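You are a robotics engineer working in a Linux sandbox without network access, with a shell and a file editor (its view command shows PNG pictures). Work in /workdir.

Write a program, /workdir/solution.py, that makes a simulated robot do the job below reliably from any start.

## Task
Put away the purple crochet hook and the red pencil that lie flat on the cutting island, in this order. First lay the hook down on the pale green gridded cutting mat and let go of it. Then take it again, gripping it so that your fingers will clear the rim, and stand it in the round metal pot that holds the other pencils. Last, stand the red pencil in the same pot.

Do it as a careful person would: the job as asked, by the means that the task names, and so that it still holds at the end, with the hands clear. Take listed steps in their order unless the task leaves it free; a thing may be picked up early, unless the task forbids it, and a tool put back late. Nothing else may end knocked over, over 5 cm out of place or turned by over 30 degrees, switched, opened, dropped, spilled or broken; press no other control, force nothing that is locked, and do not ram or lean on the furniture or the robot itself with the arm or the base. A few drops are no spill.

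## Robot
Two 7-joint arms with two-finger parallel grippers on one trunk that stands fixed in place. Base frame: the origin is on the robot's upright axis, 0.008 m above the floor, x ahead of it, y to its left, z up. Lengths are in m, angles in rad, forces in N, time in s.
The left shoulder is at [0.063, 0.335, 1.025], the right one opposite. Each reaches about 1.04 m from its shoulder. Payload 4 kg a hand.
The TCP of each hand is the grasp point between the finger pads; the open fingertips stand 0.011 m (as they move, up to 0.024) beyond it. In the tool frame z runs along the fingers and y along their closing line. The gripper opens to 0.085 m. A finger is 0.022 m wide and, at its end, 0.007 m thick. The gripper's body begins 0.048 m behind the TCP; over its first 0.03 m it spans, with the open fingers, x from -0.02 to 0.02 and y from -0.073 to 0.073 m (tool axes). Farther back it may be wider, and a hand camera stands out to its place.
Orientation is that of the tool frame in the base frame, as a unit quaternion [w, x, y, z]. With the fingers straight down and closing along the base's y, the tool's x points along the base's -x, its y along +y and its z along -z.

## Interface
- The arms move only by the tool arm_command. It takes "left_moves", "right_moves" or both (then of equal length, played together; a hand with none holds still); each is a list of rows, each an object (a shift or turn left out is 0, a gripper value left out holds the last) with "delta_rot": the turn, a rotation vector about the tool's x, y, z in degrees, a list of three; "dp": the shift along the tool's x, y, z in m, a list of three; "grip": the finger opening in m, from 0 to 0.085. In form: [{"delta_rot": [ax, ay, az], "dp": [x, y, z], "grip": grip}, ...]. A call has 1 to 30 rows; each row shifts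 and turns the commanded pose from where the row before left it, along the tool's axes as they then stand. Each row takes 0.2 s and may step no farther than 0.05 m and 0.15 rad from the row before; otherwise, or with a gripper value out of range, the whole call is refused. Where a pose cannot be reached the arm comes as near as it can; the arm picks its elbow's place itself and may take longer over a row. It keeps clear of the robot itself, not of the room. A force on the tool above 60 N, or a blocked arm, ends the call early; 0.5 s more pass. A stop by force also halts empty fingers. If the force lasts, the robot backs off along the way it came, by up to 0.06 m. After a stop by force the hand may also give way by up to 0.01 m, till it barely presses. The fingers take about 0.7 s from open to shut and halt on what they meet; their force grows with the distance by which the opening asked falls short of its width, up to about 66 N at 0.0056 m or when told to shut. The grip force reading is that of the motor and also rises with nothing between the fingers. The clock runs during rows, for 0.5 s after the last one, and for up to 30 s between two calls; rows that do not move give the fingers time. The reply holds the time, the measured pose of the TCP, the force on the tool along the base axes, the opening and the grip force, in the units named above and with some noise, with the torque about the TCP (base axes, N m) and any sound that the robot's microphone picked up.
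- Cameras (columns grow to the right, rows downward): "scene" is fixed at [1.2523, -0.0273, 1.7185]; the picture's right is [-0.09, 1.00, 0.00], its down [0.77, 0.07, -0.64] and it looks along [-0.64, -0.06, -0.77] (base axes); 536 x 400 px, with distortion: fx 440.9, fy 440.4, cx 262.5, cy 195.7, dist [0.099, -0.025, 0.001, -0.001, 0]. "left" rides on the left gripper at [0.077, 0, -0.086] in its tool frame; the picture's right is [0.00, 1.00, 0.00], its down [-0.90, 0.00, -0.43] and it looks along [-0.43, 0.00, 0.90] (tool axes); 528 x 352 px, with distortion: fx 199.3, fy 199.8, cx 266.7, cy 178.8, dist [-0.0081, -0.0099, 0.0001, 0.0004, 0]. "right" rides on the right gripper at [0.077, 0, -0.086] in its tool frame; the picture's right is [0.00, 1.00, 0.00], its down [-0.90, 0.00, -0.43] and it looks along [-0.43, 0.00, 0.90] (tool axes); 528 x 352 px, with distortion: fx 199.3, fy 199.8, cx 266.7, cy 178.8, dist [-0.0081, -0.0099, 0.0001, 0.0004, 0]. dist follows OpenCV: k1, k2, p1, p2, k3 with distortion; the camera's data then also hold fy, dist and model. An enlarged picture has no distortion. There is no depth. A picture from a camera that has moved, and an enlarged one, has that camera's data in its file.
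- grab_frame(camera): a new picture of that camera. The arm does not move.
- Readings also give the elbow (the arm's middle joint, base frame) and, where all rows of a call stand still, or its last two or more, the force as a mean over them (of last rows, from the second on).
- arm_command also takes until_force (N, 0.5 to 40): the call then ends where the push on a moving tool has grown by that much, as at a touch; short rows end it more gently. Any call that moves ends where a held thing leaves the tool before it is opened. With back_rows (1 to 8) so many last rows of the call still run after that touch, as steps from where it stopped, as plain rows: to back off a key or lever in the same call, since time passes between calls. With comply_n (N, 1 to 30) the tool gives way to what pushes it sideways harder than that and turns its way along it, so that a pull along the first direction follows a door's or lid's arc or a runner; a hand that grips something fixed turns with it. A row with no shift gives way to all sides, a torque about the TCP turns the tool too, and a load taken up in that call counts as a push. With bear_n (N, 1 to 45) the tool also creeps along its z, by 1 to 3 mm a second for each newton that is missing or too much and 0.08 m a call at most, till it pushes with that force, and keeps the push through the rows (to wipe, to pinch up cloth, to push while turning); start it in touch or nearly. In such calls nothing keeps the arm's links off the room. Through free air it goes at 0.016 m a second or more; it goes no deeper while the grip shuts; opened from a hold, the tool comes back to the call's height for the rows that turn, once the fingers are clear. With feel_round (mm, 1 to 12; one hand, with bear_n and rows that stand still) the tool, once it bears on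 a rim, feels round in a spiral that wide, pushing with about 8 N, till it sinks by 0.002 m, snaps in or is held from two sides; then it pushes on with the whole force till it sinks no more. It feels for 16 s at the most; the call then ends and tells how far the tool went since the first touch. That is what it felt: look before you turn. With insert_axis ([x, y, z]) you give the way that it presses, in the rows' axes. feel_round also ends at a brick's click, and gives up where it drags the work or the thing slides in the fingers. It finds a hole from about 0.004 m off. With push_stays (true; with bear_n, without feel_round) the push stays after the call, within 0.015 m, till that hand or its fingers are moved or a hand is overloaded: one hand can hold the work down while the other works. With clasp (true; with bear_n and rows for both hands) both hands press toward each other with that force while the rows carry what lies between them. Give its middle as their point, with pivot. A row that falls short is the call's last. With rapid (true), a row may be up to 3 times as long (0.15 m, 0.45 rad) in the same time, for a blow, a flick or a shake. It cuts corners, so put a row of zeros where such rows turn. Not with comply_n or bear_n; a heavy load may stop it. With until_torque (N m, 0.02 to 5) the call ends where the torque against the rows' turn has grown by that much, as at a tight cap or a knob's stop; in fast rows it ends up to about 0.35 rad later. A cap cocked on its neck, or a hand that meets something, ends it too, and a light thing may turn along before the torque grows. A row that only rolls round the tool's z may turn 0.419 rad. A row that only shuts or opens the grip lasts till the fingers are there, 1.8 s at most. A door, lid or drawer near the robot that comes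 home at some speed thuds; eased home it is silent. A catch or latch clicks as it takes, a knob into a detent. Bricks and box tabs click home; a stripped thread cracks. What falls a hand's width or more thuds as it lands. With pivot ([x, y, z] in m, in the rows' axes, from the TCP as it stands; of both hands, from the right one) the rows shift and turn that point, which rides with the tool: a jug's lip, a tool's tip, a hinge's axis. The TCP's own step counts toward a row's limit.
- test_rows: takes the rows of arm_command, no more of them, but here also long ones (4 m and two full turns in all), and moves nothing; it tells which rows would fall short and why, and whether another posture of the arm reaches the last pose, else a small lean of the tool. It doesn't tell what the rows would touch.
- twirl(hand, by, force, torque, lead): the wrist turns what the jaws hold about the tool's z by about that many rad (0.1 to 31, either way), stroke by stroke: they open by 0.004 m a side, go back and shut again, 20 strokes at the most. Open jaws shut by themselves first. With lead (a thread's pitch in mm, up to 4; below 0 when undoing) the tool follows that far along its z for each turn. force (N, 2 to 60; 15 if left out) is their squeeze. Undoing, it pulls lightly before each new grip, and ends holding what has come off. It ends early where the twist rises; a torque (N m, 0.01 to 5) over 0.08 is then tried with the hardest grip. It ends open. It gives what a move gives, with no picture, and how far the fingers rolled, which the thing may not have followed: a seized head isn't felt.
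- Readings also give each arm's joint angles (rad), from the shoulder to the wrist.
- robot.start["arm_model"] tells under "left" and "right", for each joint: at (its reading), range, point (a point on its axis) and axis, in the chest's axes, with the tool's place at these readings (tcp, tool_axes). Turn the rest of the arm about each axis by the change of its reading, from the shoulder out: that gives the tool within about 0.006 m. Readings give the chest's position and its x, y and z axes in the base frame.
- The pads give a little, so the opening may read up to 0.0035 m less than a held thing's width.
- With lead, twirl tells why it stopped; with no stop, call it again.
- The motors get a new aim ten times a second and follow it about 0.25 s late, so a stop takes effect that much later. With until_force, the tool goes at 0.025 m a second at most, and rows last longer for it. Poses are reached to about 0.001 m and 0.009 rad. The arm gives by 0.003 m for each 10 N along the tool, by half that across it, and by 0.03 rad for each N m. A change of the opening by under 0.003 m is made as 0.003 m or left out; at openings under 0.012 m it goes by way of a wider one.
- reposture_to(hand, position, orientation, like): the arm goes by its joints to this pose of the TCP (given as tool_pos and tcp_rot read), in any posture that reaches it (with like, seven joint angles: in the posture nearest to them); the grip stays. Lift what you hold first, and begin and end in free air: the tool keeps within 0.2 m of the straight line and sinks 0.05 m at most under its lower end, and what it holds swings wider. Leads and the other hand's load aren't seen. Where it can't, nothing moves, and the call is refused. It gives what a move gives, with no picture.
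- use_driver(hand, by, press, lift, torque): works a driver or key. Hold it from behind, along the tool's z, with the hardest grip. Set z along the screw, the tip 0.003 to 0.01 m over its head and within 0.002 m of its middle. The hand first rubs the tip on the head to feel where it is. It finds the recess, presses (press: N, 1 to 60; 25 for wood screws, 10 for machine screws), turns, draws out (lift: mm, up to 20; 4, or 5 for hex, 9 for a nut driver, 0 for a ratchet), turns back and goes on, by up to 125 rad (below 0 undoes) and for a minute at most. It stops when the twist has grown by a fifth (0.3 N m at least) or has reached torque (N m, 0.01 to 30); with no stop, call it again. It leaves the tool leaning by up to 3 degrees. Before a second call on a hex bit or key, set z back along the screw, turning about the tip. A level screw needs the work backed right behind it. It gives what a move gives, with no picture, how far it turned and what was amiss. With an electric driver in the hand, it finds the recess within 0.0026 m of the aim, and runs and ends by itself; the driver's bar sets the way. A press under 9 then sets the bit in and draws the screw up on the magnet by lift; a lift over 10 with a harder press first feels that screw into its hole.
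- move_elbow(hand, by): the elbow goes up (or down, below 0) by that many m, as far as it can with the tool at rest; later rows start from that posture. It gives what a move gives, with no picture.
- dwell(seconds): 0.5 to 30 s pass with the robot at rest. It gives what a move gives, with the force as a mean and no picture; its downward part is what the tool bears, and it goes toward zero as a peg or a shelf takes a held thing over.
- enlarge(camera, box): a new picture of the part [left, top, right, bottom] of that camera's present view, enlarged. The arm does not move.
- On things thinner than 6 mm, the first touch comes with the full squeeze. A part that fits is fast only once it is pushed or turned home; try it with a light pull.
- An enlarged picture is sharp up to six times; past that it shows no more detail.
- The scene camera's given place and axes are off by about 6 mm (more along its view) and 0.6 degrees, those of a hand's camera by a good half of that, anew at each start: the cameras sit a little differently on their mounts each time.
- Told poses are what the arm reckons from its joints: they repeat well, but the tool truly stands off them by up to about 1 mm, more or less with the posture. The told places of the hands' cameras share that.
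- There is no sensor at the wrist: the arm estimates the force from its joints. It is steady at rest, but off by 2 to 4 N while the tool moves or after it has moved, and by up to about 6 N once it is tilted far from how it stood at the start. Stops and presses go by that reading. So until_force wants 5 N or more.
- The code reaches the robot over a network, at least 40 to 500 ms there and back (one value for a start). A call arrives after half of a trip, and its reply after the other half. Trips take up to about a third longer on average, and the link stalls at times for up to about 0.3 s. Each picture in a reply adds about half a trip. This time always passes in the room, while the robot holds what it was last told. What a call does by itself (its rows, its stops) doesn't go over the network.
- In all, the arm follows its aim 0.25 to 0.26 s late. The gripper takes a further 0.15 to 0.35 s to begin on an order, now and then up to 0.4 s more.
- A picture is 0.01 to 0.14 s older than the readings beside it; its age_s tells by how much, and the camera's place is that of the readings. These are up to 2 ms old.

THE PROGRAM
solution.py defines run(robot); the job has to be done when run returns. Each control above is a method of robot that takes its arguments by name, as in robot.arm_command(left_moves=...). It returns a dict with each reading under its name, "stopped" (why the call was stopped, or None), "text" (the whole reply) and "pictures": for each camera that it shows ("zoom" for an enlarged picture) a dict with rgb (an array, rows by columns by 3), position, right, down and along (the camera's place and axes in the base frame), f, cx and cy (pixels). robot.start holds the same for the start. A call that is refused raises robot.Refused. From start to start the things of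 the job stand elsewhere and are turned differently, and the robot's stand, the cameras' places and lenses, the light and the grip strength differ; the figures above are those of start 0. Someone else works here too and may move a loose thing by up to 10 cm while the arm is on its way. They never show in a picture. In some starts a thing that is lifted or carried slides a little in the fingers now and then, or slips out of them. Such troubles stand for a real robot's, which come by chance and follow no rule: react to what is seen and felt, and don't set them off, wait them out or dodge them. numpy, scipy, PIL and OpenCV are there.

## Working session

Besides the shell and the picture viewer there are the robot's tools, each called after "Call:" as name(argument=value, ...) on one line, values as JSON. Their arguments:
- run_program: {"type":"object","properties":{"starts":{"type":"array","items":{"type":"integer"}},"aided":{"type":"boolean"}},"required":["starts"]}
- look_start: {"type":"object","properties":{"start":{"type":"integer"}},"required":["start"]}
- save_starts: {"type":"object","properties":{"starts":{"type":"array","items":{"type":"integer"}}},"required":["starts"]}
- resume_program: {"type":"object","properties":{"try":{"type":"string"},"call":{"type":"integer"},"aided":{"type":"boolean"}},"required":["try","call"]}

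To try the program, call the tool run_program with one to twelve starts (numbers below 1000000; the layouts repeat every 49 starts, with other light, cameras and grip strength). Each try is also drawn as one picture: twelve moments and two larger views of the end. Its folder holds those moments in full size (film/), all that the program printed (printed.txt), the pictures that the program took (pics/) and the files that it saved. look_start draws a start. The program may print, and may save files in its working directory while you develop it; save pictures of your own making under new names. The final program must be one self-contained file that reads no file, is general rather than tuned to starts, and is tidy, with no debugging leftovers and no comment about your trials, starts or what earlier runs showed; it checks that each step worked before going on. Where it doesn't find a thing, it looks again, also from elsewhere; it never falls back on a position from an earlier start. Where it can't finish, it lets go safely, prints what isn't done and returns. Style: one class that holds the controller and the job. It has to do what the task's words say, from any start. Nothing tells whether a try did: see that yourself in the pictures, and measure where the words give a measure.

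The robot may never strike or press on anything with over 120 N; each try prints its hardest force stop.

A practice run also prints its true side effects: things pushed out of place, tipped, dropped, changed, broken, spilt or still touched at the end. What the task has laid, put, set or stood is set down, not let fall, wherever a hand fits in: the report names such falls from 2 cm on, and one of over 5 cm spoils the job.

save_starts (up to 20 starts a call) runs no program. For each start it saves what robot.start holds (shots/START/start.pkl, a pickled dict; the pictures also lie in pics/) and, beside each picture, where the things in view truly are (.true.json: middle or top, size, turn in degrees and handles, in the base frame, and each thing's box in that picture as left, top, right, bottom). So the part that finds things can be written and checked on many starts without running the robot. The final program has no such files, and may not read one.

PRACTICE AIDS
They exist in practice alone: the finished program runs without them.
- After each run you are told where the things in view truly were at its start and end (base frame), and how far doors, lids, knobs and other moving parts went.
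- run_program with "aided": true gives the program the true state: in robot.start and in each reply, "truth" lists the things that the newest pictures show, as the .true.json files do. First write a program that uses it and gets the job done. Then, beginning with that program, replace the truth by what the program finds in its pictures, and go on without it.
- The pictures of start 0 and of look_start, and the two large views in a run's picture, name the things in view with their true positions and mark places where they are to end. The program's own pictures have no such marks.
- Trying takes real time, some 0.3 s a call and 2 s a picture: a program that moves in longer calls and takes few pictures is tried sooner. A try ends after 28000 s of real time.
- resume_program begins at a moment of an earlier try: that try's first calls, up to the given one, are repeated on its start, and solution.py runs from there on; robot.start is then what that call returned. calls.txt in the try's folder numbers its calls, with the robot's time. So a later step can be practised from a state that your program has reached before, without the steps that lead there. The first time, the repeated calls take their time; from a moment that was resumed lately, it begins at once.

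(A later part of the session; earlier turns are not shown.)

```bash
cd /workdir && ls && cat build.sh && wc -l src/* dev/debug.py && cat src/a_head.py src/b_move.py
```

```text
__pycache__
build.sh
dev
pics
runs
shots
solution.py
src
src_old
start0
view
#!/bin/bash
cd /workdir
cat src/a_head.py src/b_move.py src/c_see.py src/d_plan.py src/e_steps.py > solution.py
if [ "$1" != final ]; then cat dev/debug.py >> solution.py; fi
python3 -m py_compile solution.py && wc -l solution.py
  164 src/a_head.py
  121 src/b_move.py
  440 src/c_see.py
  192 src/d_plan.py
  217 src/e_steps.py
   86 dev/debug.py
 1220 total
"""Put away a crochet hook and a red pencil.

The hand cameras survey the island. The hook is laid on the bare cutting mat,
taken again by the end of its handle with the hand leaning far over, swung
upright and set down in the pencil pot; the pencil follows the same way. A rod
that lies so that its end can't be taken is first laid down another way round.
"""
from collections import namedtuple
from itertools import product

import cv2
import numpy as np
from scipy import ndimage
from scipy.spatial import cKDTree
from scipy.spatial.transform import Rotation

# A rod's length, the length, width and height of its coloured body from the butt on, the width
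# of the neck beyond that, and how far from the butt it can be gripped.
Rod = namedtuple("Rod", "length body width height neck reaches")
# A grasp: the hand, the rod, the pinched point in the tool frame, its distance from the butt,
# the turn of the camera's side from the rod's way (0 or pi), and the hand's lean along the rod.
Grasp = namedtuple("Grasp", "hand name point reach turn pitch")
# A picture in log colour, the pixels that the own gripper doesn't hide, and the camera matrix.
View = namedtuple("View", "image valid matrix")

RODS = {"hook": Rod(0.146, 0.090, 0.012, 0.011, 0.006, (0.014, 0.03, 0.05, 0.072, 0.132)),
        "pencil": Rod(0.160, 0.145, 0.009, 0.008, 0.006, (0.014, 0.04, 0.075, 0.11, 0.136))}
POT_RADIUS, POT_HEIGHT, POT_FLOOR, PENCIL_TOPS = 0.052, 0.120, 0.004, 0.195
MAT_THICKNESS = 0.003

HANDS = {"left": 1, "right": -1}
UP = np.array([0.0, 0.0, 1.0])
CAMERA = np.array([0.077, 0.0, -0.086])
UPPER_ARM, FOREARM, WRIST = 0.421, 0.314, 0.309
FINGERTIP, HALF_FINGER, WIDE_OPEN = 0.024, 0.011, 0.085
EYE_HEIGHT, LONGEST_SPAN = 1.34, 0.729
HOVER, PLAY, PAD_LIFT = 0.035, 0.016, 0.001
STEP_COST, WORST_COST, TRIES = 7.0, 400.0, 24
ENDS = {"hook": (np.pi,), "pencil": (0, np.pi)}

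# The map of the work area in front of the robot.
MAP_CORNER, MAP_SHAPE, CELL = np.array([0.2, -0.7]), (260, 350), 0.004


class Trouble(Exception):
    """A step did not work out."""


def way(heading):
    """The level unit vectors of headings."""
    return np.stack([np.cos(heading), np.sin(heading), np.zeros_like(heading, float)], -1)


def bearing(vector):
    return np.arctan2(vector[..., 1], vector[..., 0])


def wrap(angle):
    return (angle + np.pi) % (2 * np.pi) - np.pi


def norm(vector):
    return np.linalg.norm(vector, axis=-1)


def dot(a, b):
    return np.sum(a * b, -1)


def excess(value, start, scale):
    """A cost that sets in where value passes start and is 1 one scale farther on."""
    return np.maximum((value - start) / scale, 0) ** 2


def middle(values):
    """The median along the first axis of the values that are known."""
    return np.ma.median(np.ma.masked_invalid(values), axis=0).filled(np.nan)


def tool_axes(angles):
    """Tool axes, as columns, for heading, pitch and roll. The camera's side faces the heading,
    the fingers swing that way by pitch from straight down, and the hand leans left by roll."""
    heading, pitch, roll = angles[..., 0], angles[..., 1:2], angles[..., 2:]
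    ahead, top = way(heading), np.cos(roll) * UP + np.sin(roll) * way(heading + np.pi / 2)
    x, z = np.cos(pitch) * ahead + np.sin(pitch) * top, np.sin(pitch) * ahead - np.cos(pitch) * top
    return np.stack([x, np.cross(z, x), z], -1)


def tool_pose(tcp, axes):
    """Poses: the place of the TCP followed by heading, pitch and roll."""
    heading = bearing(axes[..., 1]) + np.pi / 2
    pitch = np.arctan2(dot(axes[..., 2], way(heading)), dot(axes[..., 0], way(heading)))
    return np.concatenate([tcp, np.stack([heading, pitch, np.arcsin(axes[..., 2, 1])], -1)], -1)


def camera_pose(eye, heading, pitch):
    """The pose that puts a hand's camera at a place."""
    angles = np.array([heading, pitch, 0.0])
    return np.r_[eye - tool_axes(angles) @ CAMERA, angles]


def raised(poses, height):
    return poses + np.array([0, 0, height, 0, 0, 0])


def tipping(heading, angle):
    """Rotation matrices that tip what is upright by an angle toward a heading."""
    turns = np.asarray(angle)[..., None] * way(heading + np.pi / 2)
    return Rotation.from_rotvec(turns.reshape(-1, 3)).as_matrix().reshape(*turns.shape, 3)


def rod_in_hand(grasp):
    """The butt and the direction of a held rod in the tool frame."""
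    axis = np.cos(grasp.turn) * np.array([np.cos(grasp.pitch), 0, np.sin(grasp.pitch)])
    return grasp.point - grasp.reach * axis, axis


def thickness(grasp):
    rod = RODS[grasp.name]
    return rod.width if grasp.reach < rod.body else rod.neck


def along_rod(place, distances):
    """Points on a rod whose place is its butt followed by its heading and its slope."""
    ahead = np.cos(place[4]) * way(place[3]) + np.sin(place[4]) * UP
    return place[:3] + np.asarray(distances)[..., None] * ahead


def project(matrix, points):
    seen = points @ matrix[:, :3].T + matrix[:, 3]
    return seen[..., :2] / np.maximum(seen[..., 2:], 1e-6)


def sample(image, pixels):
    """The values of an image at a two-dimensional array of pixels; zero outside it."""
    pixels = np.clip(pixels, -9, 9999).astype(np.float32)
    return cv2.remap(image, pixels[..., 0], pixels[..., 1], cv2.INTER_LINEAR)


def disc(radius):
    return cv2.getStructuringElement(cv2.MORPH_ELLIPSE, (2 * radius + 1, 2 * radius + 1))


def hand_spheres(opening):
    """Spheres (x, y, z, radius) in the tool frame that fill out the gripper and the wrist."""
    back = np.sqrt(0.0572 ** 2 - (opening / 2 - 0.005) ** 2) - 0.0572
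    pad, spheres = opening / 2, []
    joint, knuckle = np.array([pad + 0.026, back - 0.028]), np.array([0.054 + 0.1 * opening, 1.5 * back - 0.064])
    for side, face in product((-1, 1), (-1, 1)):
        spheres += [(face * 0.007, side * (pad + 0.0035), back + 0.020, 0.0045),
                    (face * 0.005, side * (pad + 0.007), back + 0.010, 0.0075),
                    (face * 0.005, side * (pad + 0.007), back - 0.003, 0.0075),
                    (face * 0.006, side * joint[0], joint[1], 0.008)]
        spheres += [(face * 0.012, side * ((pad + 0.009) * (1 - t) + 0.013 * t),
                     (back - 0.019) * (1 - t) - 0.077 * t, 0.008) for t in (0, 0.3, 0.6)]
    for side in (-1, 1):
        spheres += [(0, side * y, z, 0.013) for y, z in ((joint + knuckle) / 2, knuckle, (0.04, -0.08))]
        spheres += [(0, side * 0.014, -0.088, 0.028), (0.06, side * 0.024, -0.16, 0.026)]
    spheres += [(0, 0, -0.11, 0.039), (0, 0, -0.135, 0.04), (-0.038, 0, -0.112, 0.019),
                (0.084, 0, -0.10, 0.024), (0.055, 0, -0.112, 0.014), (0, 0, -WRIST, 0.058)]
    spheres += [(0, 0, z, 0.046) for z in (-0.165, -0.2, -0.235, -0.27)]
    return np.array(spheres)




class Job:
    """The controller and the job."""

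    def __init__(self, robot):
        self.robot, self.reading, self.random = robot, robot.start, np.random.default_rng(0)
        chest, model = np.array(robot.start["chest position"]), robot.start["arm_model"]
        self.shoulders = {hand: chest + np.array(model[hand]["point"][0]) * [1, 1, 0] for hand in HANDS}
        self.mount = {hand: np.zeros(3) for hand in HANDS}
        self.top = self.relief = self.field = self.mat = self.bare = self.free = None
        self.pot = self.stems = self.held = self.spots = self.outlook = None
        self.lying, self.last_seen, self.standing, self.missed = {}, {}, set(), []
        self.awaits_mat, self.inspected = {"hook"}, False

    # ------------------------------------------------------------------ moving

    def frame(self, hand, reading=None):
        """The place and the axes of a tool."""
        reading = reading or self.reading
        turn = Rotation.from_quat(np.roll(reading[hand + "_tcp_rot"], -1))
        return np.array(reading[hand + "_tool_pos"]), turn.as_matrix()

    def pose(self, hand):
        return self.unwound(hand, tool_pose(*self.frame(hand)))

    def opening(self, hand):
        return self.reading[hand + "_grip_width"]

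    def span(self, hand, poses):
        """From the shoulder to the wrist."""
        return poses[..., :3] - WRIST * tool_axes(poses[..., 3:])[..., 2] - self.shoulders[hand]

    def unwound(self, hand, poses):
        """The same poses, with headings within half a turn of the way the arm points."""
        outward, poses = bearing(self.span(hand, poses)), np.array(poses)
        poses[..., 3] = outward + wrap(poses[..., 3] - outward)
        return poses

    def within_reach(self, hand, poses):
        """The poses, drawn toward the shoulder where the arm is too short for them."""
        span, poses = self.span(hand, poses), np.array(poses)
        poses[..., :3] -= span * np.maximum(1 - LONGEST_SPAN / norm(span), 0)[..., None]
        return poses

    def rows(self, hand, poses, stride, swing):
        """The rows that lead a hand through poses, in steps of at most stride (m) and swing (rad)."""
        corners = np.vstack([self.pose(hand), self.unwound(hand, poses)])
        moves = np.diff(corners, axis=0)
        sizes = np.maximum(norm(moves[:, :3]) / stride, np.abs(moves[:, 3:]).sum(1) / swing)
        marks = np.r_[0, np.cumsum(sizes + 1e-9)]
        at = np.linspace(0, marks[-1], int(marks[-1]) + 2)
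        poses = np.stack([np.interp(at, marks, column) for column in corners.T], -1)
        axes = tool_axes(poses[:, 3:])
        back = axes[:-1].transpose(0, 2, 1)
        shifts = np.einsum("nij,nj->ni", back, np.diff(poses[:, :3], axis=0))
        turns = np.degrees(Rotation.from_matrix(back @ axes[1:]).as_rotvec())
        return [{"dp": shift.tolist(), "delta_rot": turn.tolist()} for shift, turn in zip(shifts, turns)]

    def follow(self, paths, stride=0.03, **options):
        """Lead hands through their poses together. Returns why they were stopped, or None."""
        rows = {hand: self.rows(hand, poses, stride, min(4 * stride, 0.13)) for hand, poses in paths.items()}
        count = max(map(len, rows.values()))
        for first in range(0, count, 30):
            moves = {hand + "_moves": (series + [{}] * count)[first:min(first + 30, count)]
                     for hand, series in rows.items()}
            self.reading = self.robot.arm_command(**moves, **options)
            if self.reading["stopped"]:
                return self.reading["stopped"]
        return None

    def go(self, hand, poses, stride=0.02):
        """Lead a hand through poses and make sure that it is at the last."""
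        goal = np.atleast_2d(poses)[-1]
        for _ in range(2):
            stopped = self.follow({hand: poses}, stride)
            if stopped:
                raise Trouble(stopped)
            miss = self.pose(hand) - self.unwound(hand, goal)
            miss = max(norm(miss[:3]), 0.1 * norm(miss[3:]))
            if not 0.0012 < miss < 0.01:
                break
            poses = goal
        if miss > 0.004:
            self.missed.append((hand, goal))
            raise Trouble(f"the {hand} arm fell short of its goal")

    def travel(self, hand, goal, opening=None):
        """Take a hand to a pose by a clear route, with the other hand out of the way."""
        for other in set(HANDS) - {hand}:
            self.park(other)
        if opening:
            self.grip(hand, opening)
        self.go_round(hand, goal)

    def park(self, hand):
        rest = camera_pose(np.array([0.38, 0.42 * HANDS[hand], EYE_HEIGHT + 0.02]), 0, 0.2)
        if norm(self.pose(hand) - rest) > 0.03:
            self.go_round(hand, rest)

    def go_round(self, hand, goal):
        for boldness in (1, 1.5, 2):
            route = self.plan_route(hand, goal, boldness)
            verdict = self.robot.test_rows(**{hand + "_moves": self.rows(hand, route, 0.06, 0.35)[:30]})["text"]
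            if "every row is in reach" in verdict:
                return self.go(hand, route, 0.03)
            print(verdict)
        self.missed.append((hand, goal))
        raise Trouble(f"the {hand} arm has no way to its goal")

    def grip(self, hand, opening):
        if abs(opening - self.opening(hand)) > 0.002:
            self.reading = self.robot.arm_command(**{hand + "_moves": [{"grip": float(opening)}]})

    def touch(self, hand, depth):
        """Lower a hand gently, by depth at most. Returns whether it met something."""
        stopped = self.follow({hand: raised(self.pose(hand), -depth)}, 0.0015, until_force=6)
        if stopped and "force" not in stopped:
            raise Trouble(stopped)
        return bool(stopped)
```

```bash
cd /workdir && cat src/c_see.py
```

```text
    # ------------------------------------------------------------------ pictures

    def snap(self, camera, box):
        """An enlarged picture, with the pose and the opening of the hand that took it."""
        picture = self.robot.enlarge(camera=camera, box=[int(v) for v in box])["pictures"]["zoom"]
        return picture, ((*self.frame(camera), self.opening(camera)) if camera in HANDS else None)

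    def view(self, camera, picture, stance):
        """The View of a picture, with the camera's place corrected and the gripper masked out."""
        image = np.log(picture["rgb"].astype(np.float32) + 8)
        eye = np.array(picture["position"], float)
        if stance:
            eye += stance[1] @ self.mount[camera]
        lens = np.array([[picture["f"], 0, picture["cx"]], [0, picture["f"], picture["cy"]], [0, 0, 1]])
        turn = lens @ np.array([picture["right"], picture["down"], picture["along"]])
        matrix = np.c_[turn, -turn @ eye]
        valid = np.ones(image.shape[:2], np.float32)
        if stance:
            tcp, axes, opening = stance
            spheres = hand_spheres(opening)
            spheres = spheres[spheres[:, 2] > -0.09]
            centres = tcp + spheres[:, :3] @ axes.T
            rays = (centres - eye) / norm(centres - eye)[:, None]
            across = np.cross(rays, axes[:, 1])
            across /= norm(across)[:, None]
            arc = np.linspace(0, 2 * np.pi, 16, endpoint=False)[:, None, None]
            ring = (np.cos(arc) * across + np.sin(arc) * np.cross(rays, across)) * (spheres[:, 3:] + 0.0025)
            for outline in project(matrix, centres + ring).transpose(1, 0, 2):
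                cv2.fillPoly(valid, [np.clip(outline, -9999, 9999).astype(np.int32)], 0)
        return View(image, valid, matrix)

    def look_at(self, camera, points):
        """A View of just as much of the camera's field as shows the points."""
        lens = self.robot.start["pictures"][camera]
        eye, turn = np.array(lens["position"]), np.array([lens["right"], lens["down"], lens["along"]])
        if camera in HANDS:
            tcp, axes = self.frame(camera)
            eye, turn = tcp + axes @ CAMERA, turn @ self.frame(camera, self.robot.start)[1] @ axes.T
        pixels = project(np.c_[turn, -turn @ eye], points) * lens["f"] + [lens["cx"], lens["cy"]]
        size = np.array(lens["rgb"].shape[1::-1])
        low = np.clip(pixels.min(0), 0, size - 60)
        high = np.clip(pixels.max(0), low + 60, size)
        return self.view(camera, *self.snap(camera, [*low, *high]))

    @staticmethod
    def block(centre, half, bottom, top):
        """The corners of an upright square block."""
        return np.array([[centre[0] + x, centre[1] + y, z]
                         for x, y, z in product((-half, half), (-half, half), (bottom, top))])

    @staticmethod
    def level_grid(corner, shape, step, height):
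        rows, columns = np.indices(shape)
        return np.dstack([corner[0] + rows * step, corner[1] + columns * step, np.full(shape, height)])

    @staticmethod
    def read(view, points):
        """The log colours that a view shows at a grid of points, and which of them it shows."""
        pixels = project(view.matrix, points)
        return sample(view.image, pixels), sample(view.valid, pixels) > 0.99

    @staticmethod
    def tint(image):
        """Red over green and blue over green."""
        return image[..., ::2] - image[..., 1:2]

    def calibrate(self, hand, shots):
        """Find how a camera sits on its mount from the edges of the open finger pads."""
        tcp, axes, opening = shots[0][1]
        matrix = self.view(hand, *shots[0]).matrix
        inner, outer, tip = opening / 2, opening / 2 + 0.0066, 0.011
        edges = np.array([[(0.011, inner, tip), (0.011, outer, tip)], [(0.011, inner, tip), (-0.011, inner, tip)],
                          [(-0.011, inner, tip), (-0.011, inner, -0.02)], [(0.011, inner, tip), (0.011, inner, -0.02)],
                          [(0.011, outer, tip), (0.011, outer, -0.02)]])
        edges = np.concatenate([edges, edges * [1, -1, 1]])
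        steps = np.linspace(0.15, 0.85, 8)[:, None]
        points = (edges[:, :1] * (1 - steps) + edges[:, 1:] * steps).reshape(-1, 3)
        run = np.diff(project(matrix, tcp + edges @ axes.T), axis=1)[:, 0]
        normals = np.repeat(run[:, ::-1] * [1, -1] / norm(run)[:, None], len(steps), 0)
        greys = [np.log(picture["rgb"].mean(2).astype(np.float32) + 8) for picture, _ in shots]
        shift = np.zeros(3)
        for span, blur in ((0.008, 1.5), (0.0012, 0.8)):
            tried = shift + np.array(list(product(np.linspace(-span, span, 21), repeat=3)))
            pixels = project(matrix, tcp + (points - tried[:, None]) @ axes.T)
            score = 0
            for grey in greys:
                slope = np.dstack(np.gradient(cv2.GaussianBlur(grey, (0, 0), blur))[::-1])
                score = score + np.sqrt(np.abs(dot(sample(slope, pixels), normals))).mean(1)
            shift = tried[np.argmax(score)]
        self.mount[hand] = self.mount[hand] + shift

    # ------------------------------------------------------------------ finding things

    @classmethod
    def stereo(cls, views, heights, shrink):
        """Points on the edges that the views agree on, found by sweeping a level plane."""
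        def small(image):
            return cv2.resize(image, None, fx=1 / shrink, fy=1 / shrink, interpolation=cv2.INTER_AREA)

        def plane(matrix, height):
            return np.c_[matrix[:, :2], matrix[:, 2] * height + matrix[:, 3]]

        def mismatch(difference):
            return cv2.blur(cv2.transform(np.abs(difference), np.ones((1, 3))), (7, 7))

        scale = np.array([[1, 0, (1 - shrink) / 2], [0, 1, (1 - shrink) / 2], [0, 0, shrink]]) / shrink
        views = [View(small(v.image), small(v.valid), scale @ v.matrix) for v in views]
        smooth = [cv2.GaussianBlur(v.image, (0, 0), 0.9) for v in views]
        details = [image - cv2.GaussianBlur(image, (0, 0), 3.5) for image in smooth]
        size, cloud = views[0].valid.shape[::-1], []
        for index, view in enumerate(views):
            costs = np.empty((len(heights), *view.valid.shape), np.float32)
            for level, height in enumerate(heights):
                first, second = np.full((2, *view.valid.shape), 9, np.float32)
                for other in set(range(len(views))) - {index}:
                    warp = plane(views[other].matrix, height) @ np.linalg.inv(plane(view.matrix, height))
                    seen, valid = (cv2.warpPerspective(a, warp, size, flags=cv2.INTER_LINEAR | cv2.WARP_INVERSE_MAP)
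                                   for a in (details[other], views[other].valid))
                    cost = mismatch(seen - details[index]) + 9 * (1 - valid)
                    first, second = np.minimum(first, cost), np.minimum(second, np.maximum(first, cost))
                costs[level] = (first + second) / 2
            best = np.clip(costs.argmin(0), 1, len(heights) - 2)
            below, least, above = (np.take_along_axis(costs, best[None] + k, 0)[0] for k in (-1, 0, 1))
            costs[np.abs(heights[:, None, None] - heights[best]) < 0.007 + 0.006 * shrink] = 9
            sure = (least < 0.6 * mismatch(details[index])) & (least < 0.7 * costs.min(0))
            sure &= (least <= np.minimum(below, above)) & (cv2.erode(view.valid, disc(3)) > 0.99)
            sure = cv2.morphologyEx(sure.astype(np.uint8), cv2.MORPH_OPEN, np.ones((3, 3))) > 0
            edge = np.hypot(*np.gradient(smooth[index], axis=(0, 1))).sum(2)
            sure &= edge > 0.75 * cv2.dilate(edge, disc(6))
            part = (below - above) / np.maximum(2 * (np.maximum(below, above) - least), 1e-6)
            level = (heights[best] + np.clip(part, -0.5, 0.5) * (heights[1] - heights[0]))[sure]
            rows, columns = np.nonzero(sure)
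            eye, rays = cls.eye(view), np.c_[columns, rows, np.ones(len(rows))] @ np.linalg.inv(view.matrix[:, :3]).T
            cloud.append(eye + rays * ((level - eye[2]) / rays[:, 2])[:, None])
        return cloud

    @staticmethod
    def agreed(clouds, within):
        """The points of several clouds that another cloud has too."""
        kept = []
        for index, cloud in enumerate(clouds):
            others = cKDTree(np.vstack(clouds[:index] + clouds[index + 1:]))
            kept.append(cloud[others.query(cloud, distance_upper_bound=within)[0] < within])
        return np.vstack(kept)

    @staticmethod
    def cells(points):
        """The map cells of points."""
        index = np.rint((points[..., :2] - MAP_CORNER) / CELL).astype(int)
        return np.clip(index[..., 0], 0, MAP_SHAPE[0] - 1), np.clip(index[..., 1], 0, MAP_SHAPE[1] - 1)

    def map_heights(self, views):
        """Set the height of the top and the relief of what lies on it, from each hand's views."""
        levels, self.relief, flat = [], np.zeros(MAP_SHAPE), np.zeros(MAP_SHAPE, bool)
        heights = np.arange(EYE_HEIGHT - 0.47, EYE_HEIGHT - 0.2, 0.004)
        for series in views.values():
            cloud = self.agreed(self.stereo(series, heights, 1) + self.stereo(series, heights[::2], 2), 0.005)
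            cloud = cloud[np.unique(np.rint(cloud / 0.012), axis=0, return_index=True)[1]], cloud
            counts = [np.sum(np.abs(cloud[0][:, 2] - height) < 0.005) for height in heights]
            level = np.median(cloud[0][np.abs(cloud[0][:, 2] - heights[np.argmax(counts)]) < 0.007, 2])
            above = cloud[1][:, 2] - level + MAT_THICKNESS
            np.maximum.at(self.relief, self.cells(cloud[1]), np.where(above > 0.016, above, 0))
            flat[self.cells(cloud[1][np.abs(above - MAT_THICKNESS) < 0.008])] = True
            levels.append(level - MAT_THICKNESS)
        self.top = np.mean(levels)
        return flat

    def map_surfaces(self, views, flat):
        """Set which map cells are the mat, which of them are bare, and which are free of edges."""
        grid = self.level_grid(MAP_CORNER, MAP_SHAPE, CELL, self.top + MAT_THICKNESS)
        layers, slopes = [], []
        for series in views.values():
            stack = []
            for view in series:
                image, valid = self.read(view._replace(image=cv2.GaussianBlur(view.image, (0, 0), 1.2)), grid)
                stack.append(np.where(valid[..., None], image, np.nan))
                slopes.append(np.hypot(*np.gradient(stack[-1], axis=(0, 1))).max(2))
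            if layers:
                stack = stack - middle((middle(stack) - middle(layers)).reshape(-1, 3))
            layers += list(stack)
        mosaic = middle(layers)
        plain = middle(slopes) < 0.07
        tint, light = self.tint(mosaic), mosaic[..., 1]
        bright = light > np.nanpercentile(light[flat], 90) - 0.4
        labels, count = ndimage.label(ndimage.binary_opening(bright, disc(3)))
        inner = ndimage.binary_erosion(labels > 0, disc(3))
        marks = ndimage.sum(flat & inner, labels, np.arange(1, count + 1))
        if not count or marks.max() < 30:
            raise Trouble("the cutting mat was not found")
        self.mat = ndimage.binary_fill_holes(labels == 1 + np.argmax(marks))
        depth = ndimage.distance_transform_edt(self.mat) * CELL
        colour = middle(mosaic[(depth > 0.01) & (depth < 0.04)])
        off = tint - self.tint(colour)
        bluer = np.clip(np.nanpercentile(off[depth > 0.01, 1], 90) / 2, 0.04, 0.1)
        bare = self.mat & (np.abs(off[..., 0]) < 0.1) & (off[..., 1] < bluer) & (light > colour[1] - 0.3)
        bare = ndimage.median_filter(bare, 3)
        for things in (self.mat & ~bare, ~ndimage.binary_dilation(self.mat, disc(2)) & ~plain):
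            labels = ndimage.label(ndimage.binary_fill_holes(things))[0]
            for label, box in enumerate(ndimage.find_objects(labels), 1):
                thing = labels[box] == label
                if thing.sum() >= 8 and max(thing.shape) * CELL < 0.065:
                    self.relief[box] = np.maximum(self.relief[box], 0.02 * thing)
        self.bare = bare & (self.relief == 0)
        return plain & ~self.mat & (self.relief == 0)

    def map_free_top(self, plain):
        """Set which map cells are the empty top between the mat, the pot and the rods."""
        marks = np.transpose(self.cells(np.array([self.pot, *(place[:3] for place in self.lying.values())])))
        hull, ring = np.zeros(MAP_SHAPE, np.uint8), np.zeros(MAP_SHAPE, np.uint8)
        cv2.fillPoly(hull, [cv2.convexHull(np.vstack([np.argwhere(self.mat), marks])[:, ::-1].astype(np.int32))], 1)
        for row, column in marks[1:]:
            cv2.circle(ring, (int(column), int(row)), 7, 1)
        labels = ndimage.label(ndimage.binary_opening(plain, disc(2)))[0]
        counts = np.bincount(labels[ring > 0], minlength=2)
        self.free = (labels == 1 + np.argmax(counts[1:])) & (cv2.dilate(hull, disc(5)) > 0)

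    def rim_scores(self, views, corner, shape, step):
        """For each place of a grid, how much of a ring like the pot's rim the views show round it."""
        reach = int(POT_RADIUS / step) + 4
        rows, columns = np.mgrid[-reach:reach + 1, -reach:reach + 1] * step
        ring = np.exp(-((np.hypot(rows, columns) - POT_RADIUS + 0.001) / 0.002) ** 2)
        ring /= ring.sum()
        twice = 2 * np.arctan2(columns, rows)
        grid = self.level_grid(corner, shape, step, self.top + POT_HEIGHT)
        total, weight = 0, 0.3
        for view in views:
            image, valid = self.read(view, grid)
            valid = ndimage.binary_erosion(valid, iterations=3).astype(float)
            dx, dy = np.gradient(cv2.GaussianBlur(image.mean(2), (0, 0), 0.8) / step)
            strength = valid / (dx ** 2 + dy ** 2 + 30 ** 2)
            total = total + (cv2.filter2D((dx ** 2 - dy ** 2) * strength, -1, ring * np.cos(twice))
                             + cv2.filter2D(2 * dx * dy * strength, -1, ring * np.sin(twice)))
            weight = weight + cv2.filter2D(valid, -1, ring)
        return total / weight

    def find_pot(self, views, near=None):
        """The middle of the pot's foot, or None."""
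        if near is None:
            corner, shape, step = MAP_CORNER, tuple(2 * n for n in MAP_SHAPE), CELL / 2
        else:
            corner, shape, step = near[:2] - 0.18, (360, 360), 0.001
        scores = self.rim_scores(views, corner, shape, step)
        best = np.unravel_index(np.argmax(scores), shape)
        self.debug = scores[best], np.max(np.where(np.hypot(*(np.indices(shape) - np.array(best)[:, None, None])) * step > 0.012, scores, 0))
        return np.r_[corner + np.array(best) * step, self.top] if scores[best] > 0.38 else None

    def find_pencils(self, views):
        """The feet and the tops of the pencils in the pot, found by their sharpened wooden ends."""
        turns, radii = np.radians(np.arange(0, 360, 1.5)), np.arange(0.038, 0.068, 0.0015)
        heights = np.arange(POT_HEIGHT + 0.016, PENCIL_TOPS, 0.002)
        grid = self.pot + (way(turns)[:, None] * radii[:, None])[:, :, None] + heights[:, None] * UP
        blobs, colours = [], []
        for view in views:
            pixels = project(view.matrix, grid)
            millimetre = norm(pixels - np.roll(pixels, 1, 0)).mean() / (1000 * radii.mean() * turns[1])
            image = cv2.GaussianBlur(view.image, (0, 0), 0.5 * millimetre)
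            over = image - np.median(image, (0, 1))
            warmth = over[..., 0] - over[..., 2]
            wood = np.clip(np.minimum.reduce([warmth / 0.3, (1.1 - warmth) / 0.3, over[..., 1] / 0.4]), 0, 1)
            blob = cv2.GaussianBlur(wood, (0, 0), 1.5 * millimetre) - cv2.GaussianBlur(wood, (0, 0), 7 * millimetre)
            pixels = pixels.reshape(len(turns), -1, 2)
            blobs.append(sample(blob, pixels))
            colours.append(sample(cv2.GaussianBlur(image, (0, 0), millimetre), pixels))
        scores = (np.mean(blobs, 0) - np.std(blobs, 0) - 0.5 * norm(np.std(colours, 0))).reshape(grid.shape[:3])
        peaks = scores == ndimage.maximum_filter(scores, (7, 15, 40), mode=("wrap", "nearest", "nearest"))
        cones = grid[peaks & (scores > 0.15)]
        feet = self.pot + 0.024 * way(bearing(cones - self.pot))
        return list(zip(feet, feet + 1.09 * (cones - feet)))

    def find_standing(self, name, views):
        """The foot and the top of a rod that stands in the pot, leaning on its rim; or None."""
        rod, steps = RODS[name], np.arange(-0.045, 0.046, 0.005)
        feet = np.array([(x, y, POT_FLOOR) for x, y in product(steps, steps) if np.hypot(x, y) < 0.047])
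        rims = (POT_RADIUS - 0.003 - rod.width / 2) * way(np.radians(np.arange(0, 360, 3))) + POT_HEIGHT * UP
        upward = rims[:, None] - feet
        upward /= norm(upward)[..., None]
        along = np.linspace(0.02, rod.length - 0.02, 16)
        points = self.pot + feet[:, None] + along[:, None] * upward[:, :, None]
        scores = []
        for view in views:
            tint = self.tint(cv2.GaussianBlur(view.image, (0, 0), 1.5))
            like = np.clip(self.likeness(name, tint - np.median(tint, (0, 1))) / 0.7, 0, 1)
            seen = sample(like, project(view.matrix, points).reshape(len(rims), -1, 2))
            seen = seen.reshape(points.shape[:3])
            scores.append([seen[..., along < rod.body].mean(-1), seen[..., rod.length - along < rod.body].mean(-1)])
        scores = np.mean(scores, 0).max(0)
        best = np.unravel_index(np.argmax(scores), scores.shape)
        self.debug = scores[best]
        foot = self.pot + feet[best[1]]
        return (foot, foot + rod.length * upward[best]) if scores[best] > 0.45 else None

    @staticmethod
    def likeness(name, tint):
        """About 1 for the colour of the rod and 0 for a dull one, given the tint over the ground's."""
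        red, blue = tint[..., 0], tint[..., 1]
        if name == "hook":
            return np.minimum(red / 0.37, blue / 0.52) - 2 * np.maximum(red - blue - 0.1, 0)
        return red + np.minimum(blue + 0.15, 0) - 2 * np.maximum(blue - 0.3, 0)

    def fit_rod(self, name, view, line):
        """Fit a rod to what a view shows near a line through the middle of its coloured body. Returns
        that line, the share of the body that shows, and a vote for the tip lying ahead; or None."""
        rod, step = RODS[name], 0.0005
        along, across = np.arange(-0.17, 0.17, step), np.arange(-0.018, 0.0181, step)
        inside, span = np.abs(across) < 0.33 * rod.width, round(rod.body / step)
        flanks = [np.abs(across - side * (rod.width / 2 + 0.005)) < 0.002 for side in (-1, 1)]
        for _ in range(3):
            left = way(line[3] + np.pi / 2)
            image, valid = self.read(view, along_rod(line, along)[:, None] + across[:, None] * left)
            near = valid & (np.abs(along) < rod.body * 0.7)[:, None] & (np.abs(across) > rod.width * 0.7)
            if near.sum() < 200:
                return None
            image = cv2.GaussianBlur(image, (0, 0), 1.2)
            like = self.likeness(name, self.tint(image) - np.median(self.tint(image)[near], 0)) * valid
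            known = valid[:, inside].all(1)
            ground = np.minimum(*(like[:, flank].mean(1) for flank in flanks))
            profile = ndimage.gaussian_filter1d(like[:, inside].mean(1) - np.maximum(ground, 0), 2)
            full = np.percentile(profile[np.abs(along) < rod.body / 2], 85)
            if full < 0.35:
                return None
            gain = known * np.clip(profile / full - 0.55, -0.3, 0.3)
            slide = along[np.argmax(ndimage.uniform_filter1d(gain, span) - 0.02 * np.abs(along))]
            hits = (np.abs(along - slide) < rod.body / 2) & (gain > 0)
            if hits.sum() < 40:
                return None
            weight = np.maximum(like[hits] - 0.4 * full, 1e-6) * (np.abs(across) < rod.width)
            skew, offset = np.polyfit(along[hits] - slide, weight @ across / weight.sum(1), 1)
            line = np.r_[along_rod(line, slide) + offset * left, line[3] + np.arctan(skew), line[4]]
        beyond = np.abs(along - slide) - rod.body / 2
        if np.mean(gain[(beyond > 0.012) & (beyond < 0.035)] > 0) > 0.3:
            return None
        if (weight > 0.15 * full).sum(1).mean() * step > rod.width * 1.6:
            return None
        soft = cv2.blur(image, (3, 5))
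        ridge = np.minimum(norm(soft[:, 8:-8] - soft[:, :-16]), norm(soft[:, 8:-8] - soft[:, 16:]))
        ridge = ridge[:, np.abs(across[8:-8]) < 0.003]
        tips = [(beyond > 0.004) & (beyond < 0.7 * (rod.length - rod.body)) & (side * (along - slide) > 0)
                & valid[:, np.abs(across) < 0.007].all(1) for side in (-1, 1)]
        marks = [np.median(ridge[tip], 0).max() if tip.sum() > 5 else 0.12 for tip in tips]
        return line, hits.sum() / span, marks[1] - marks[0]

    def streaks(self, name, view, near):
        """The lines of the streaks of a rod's colour that a view shows on the top."""
        corner, shape = (MAP_CORNER, (693, 933)) if near is None else (near[:2] - 0.3, (400, 400))
        grid = self.level_grid(corner, shape, 0.0015, self.top + RODS[name].height / 2)
        image, valid = self.read(view, grid)
        if not valid.any():
            return
        tint = self.tint(cv2.GaussianBlur(image, (0, 0), 1))
        labels = ndimage.label(valid & (self.likeness(name, tint - np.median(tint[valid], 0)) > 0.45))[0]
        for label, box in enumerate(ndimage.find_objects(labels), 1):
            points = grid[box][labels[box] == label]
            if 50 < len(points) < 1500:
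                spread, axes = np.linalg.eigh(np.cov(points[:, :2].T))
                if spread[1] > 0.008 ** 2 and spread[0] < 0.006 ** 2:
                    centre = points.mean(0)
                    yield np.r_[centre[:2], self.ground(centre) + RODS[name].height / 2, bearing(axes[:, 1]), 0]

    def without_pot(self, view):
        """The view without what the pot hides."""
        ring = self.pot + POT_RADIUS * way(np.radians(np.arange(0, 360, 15)))
        points, valid = np.vstack([ring, ring + POT_HEIGHT * UP]), view.valid.copy()
        if (points @ view.matrix[2, :3] + view.matrix[2, 3]).min() > 0.02:
            cv2.fillPoly(valid, [cv2.convexHull(project(view.matrix, points).astype(np.int32))], 0)
        return view._replace(valid=valid)

    def find_rod(self, name, views, near=None):
        """Where a rod lies, as the place of its butt followed by its heading and slope; or None."""
        rod, views = RODS[name], [self.without_pot(view) for view in views]
        tries = [(view, line) for view in views for line in self.streaks(name, view, near)]
        for last in (False, False, True):
            fits = [(self.fit_rod(name, view, line), view) for view, line in tries]
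            fits = [(*fit, self.eye(view)) for fit, view in fits if fit and fit[1] > 0.5]
            if not fits:
                return None
            lines, shares, votes, eyes = map(np.array, zip(*fits))
            alike = (norm(lines[:, None, :3] - lines[:, :3]) < 0.025) & (
                np.abs(np.sin(lines[:, None, 3] - lines[:, 3])) < 0.2)
            best = np.argmax(alike @ shares ** 12)
            kept, turned = alike[best], np.sign(np.cos(lines[:, 3] - lines[best, 3]))
            weights = shares ** 12 * kept / (shares ** 12 @ kept)
            ahead = (weights * turned) @ way(lines[:, 3]) * np.sign((weights * turned) @ votes + 1e-9)
            slope = lines[best, 4] * np.sign(ahead @ way(lines[best, 3]))
            line = np.r_[weights @ lines[:, :3], bearing(ahead), slope]
            if not last:
                line = self.lift_line(rod, line, lines[kept], eyes[kept])
                tries = [(view, line) for view in views]
        self.debug = kept.sum(), len(fits), shares[kept].max(), (weights * turned) @ votes
        return np.r_[along_rod(line, -rod.body / 2), line[3:]] if shares[kept].max() > 0.6 else None

    def lift_line(self, rod, line, sights, eyes):
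        """A rod's line, lifted off the ground where its sights from several eyes cross above it."""
        normals = np.array([np.cross(along_rod(sight, 1) - sight[:3], sight[:3] - eye)
                            for sight, eye in zip(sights, eyes)])
        normals /= norm(normals)[:, None]
        free, ends = np.array([way(line[3] + np.pi / 2), UP]), along_rod(line, [-rod.body / 2, rod.body / 2])
        if len(eyes) < 2 or np.linalg.svd(normals @ free.T, compute_uv=False)[1] < 0.1:
            return line
        ends += [np.linalg.lstsq(normals @ free.T, dot(normals, eyes - end), rcond=None)[0] @ free for end in ends]
        lowest = self.ground(ends) + rod.height / 2
        if (ends[:, 2] - lowest).max() < 0.008:
            return np.r_[line[:2], lowest.max(), line[3], 0]
        ends[:, 2] = np.maximum(ends[:, 2], lowest)
        ahead = ends[1] - ends[0]
        return np.r_[ends.mean(0), bearing(ahead), np.arcsin(ahead[2] / norm(ahead))]

    @staticmethod
    def eye(view):
        return -np.linalg.solve(view.matrix[:, :3], view.matrix[:, 3])

    def measure_hold(self, grasp):
        """The grasp as its hand's camera shows it, from the ways in which the body's ends are seen."""
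        rod, (tcp, axes), eye = RODS[grasp.name], self.frame(grasp.hand), CAMERA + self.mount[grasp.hand]
        angles, across = np.arange(-1.1, 0.26, 0.002), np.linspace(-0.0015, 0.0015, 5)
        strip = (eye * [1, 0, 1] + 0.16 * np.c_[np.sin(angles), 0 * angles, np.cos(angles)])[:, None]
        strip = tcp + (strip + across[:, None] * [0, 1, 0]) @ axes.T
        view = self.look_at(grasp.hand, strip[:, 2])
        tint = self.tint(cv2.GaussianBlur(view.image, (0, 0), 1))
        like = self.likeness(grasp.name, tint - np.median(tint[view.valid > 0], 0))
        profile = sample(like, project(view.matrix, strip)).mean(1)
        full = np.percentile(profile, 92)
        if full < 0.3:
            return grasp
        gained = np.cumsum(np.clip(profile / full - 0.5, -0.25, 0.25)) * 0.002
        slides, tilts = np.meshgrid(np.arange(-0.03, 0.0301, 0.0005), np.arange(-1, 1.001, 0.01))
        pitches, reaches = grasp.pitch + tilts, grasp.reach + slides
        ahead = np.cos(grasp.turn) * np.dstack([np.cos(pitches), np.sin(pitches)])
        corners = [(grasp.point - eye)[::2] + (end - reaches)[..., None] * ahead
                   + side * 0.4 * rod.height * ahead[..., ::-1] * [1, -1]
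                   for end, side in product((0, rod.body), (-1, 1))]
        seen = np.array([np.arctan2(corner[..., 0], corner[..., 1]) for corner in corners])
        scores = np.interp(seen.max(0), angles, gained) - np.interp(seen.min(0), angles, gained)
        scores -= 0.1 * np.abs(slides) + 0.012 * np.abs(tilts)
        best = np.unravel_index(np.argmax(scores), scores.shape)
        self.debug = full, slides[best] * 1000, np.degrees(tilts[best])
        return grasp._replace(reach=reaches[best], pitch=pitches[best])

    def ground(self, point):
        """The height of the surface at a place."""
        return self.top + MAT_THICKNESS * self.mat[self.cells(point)]
```

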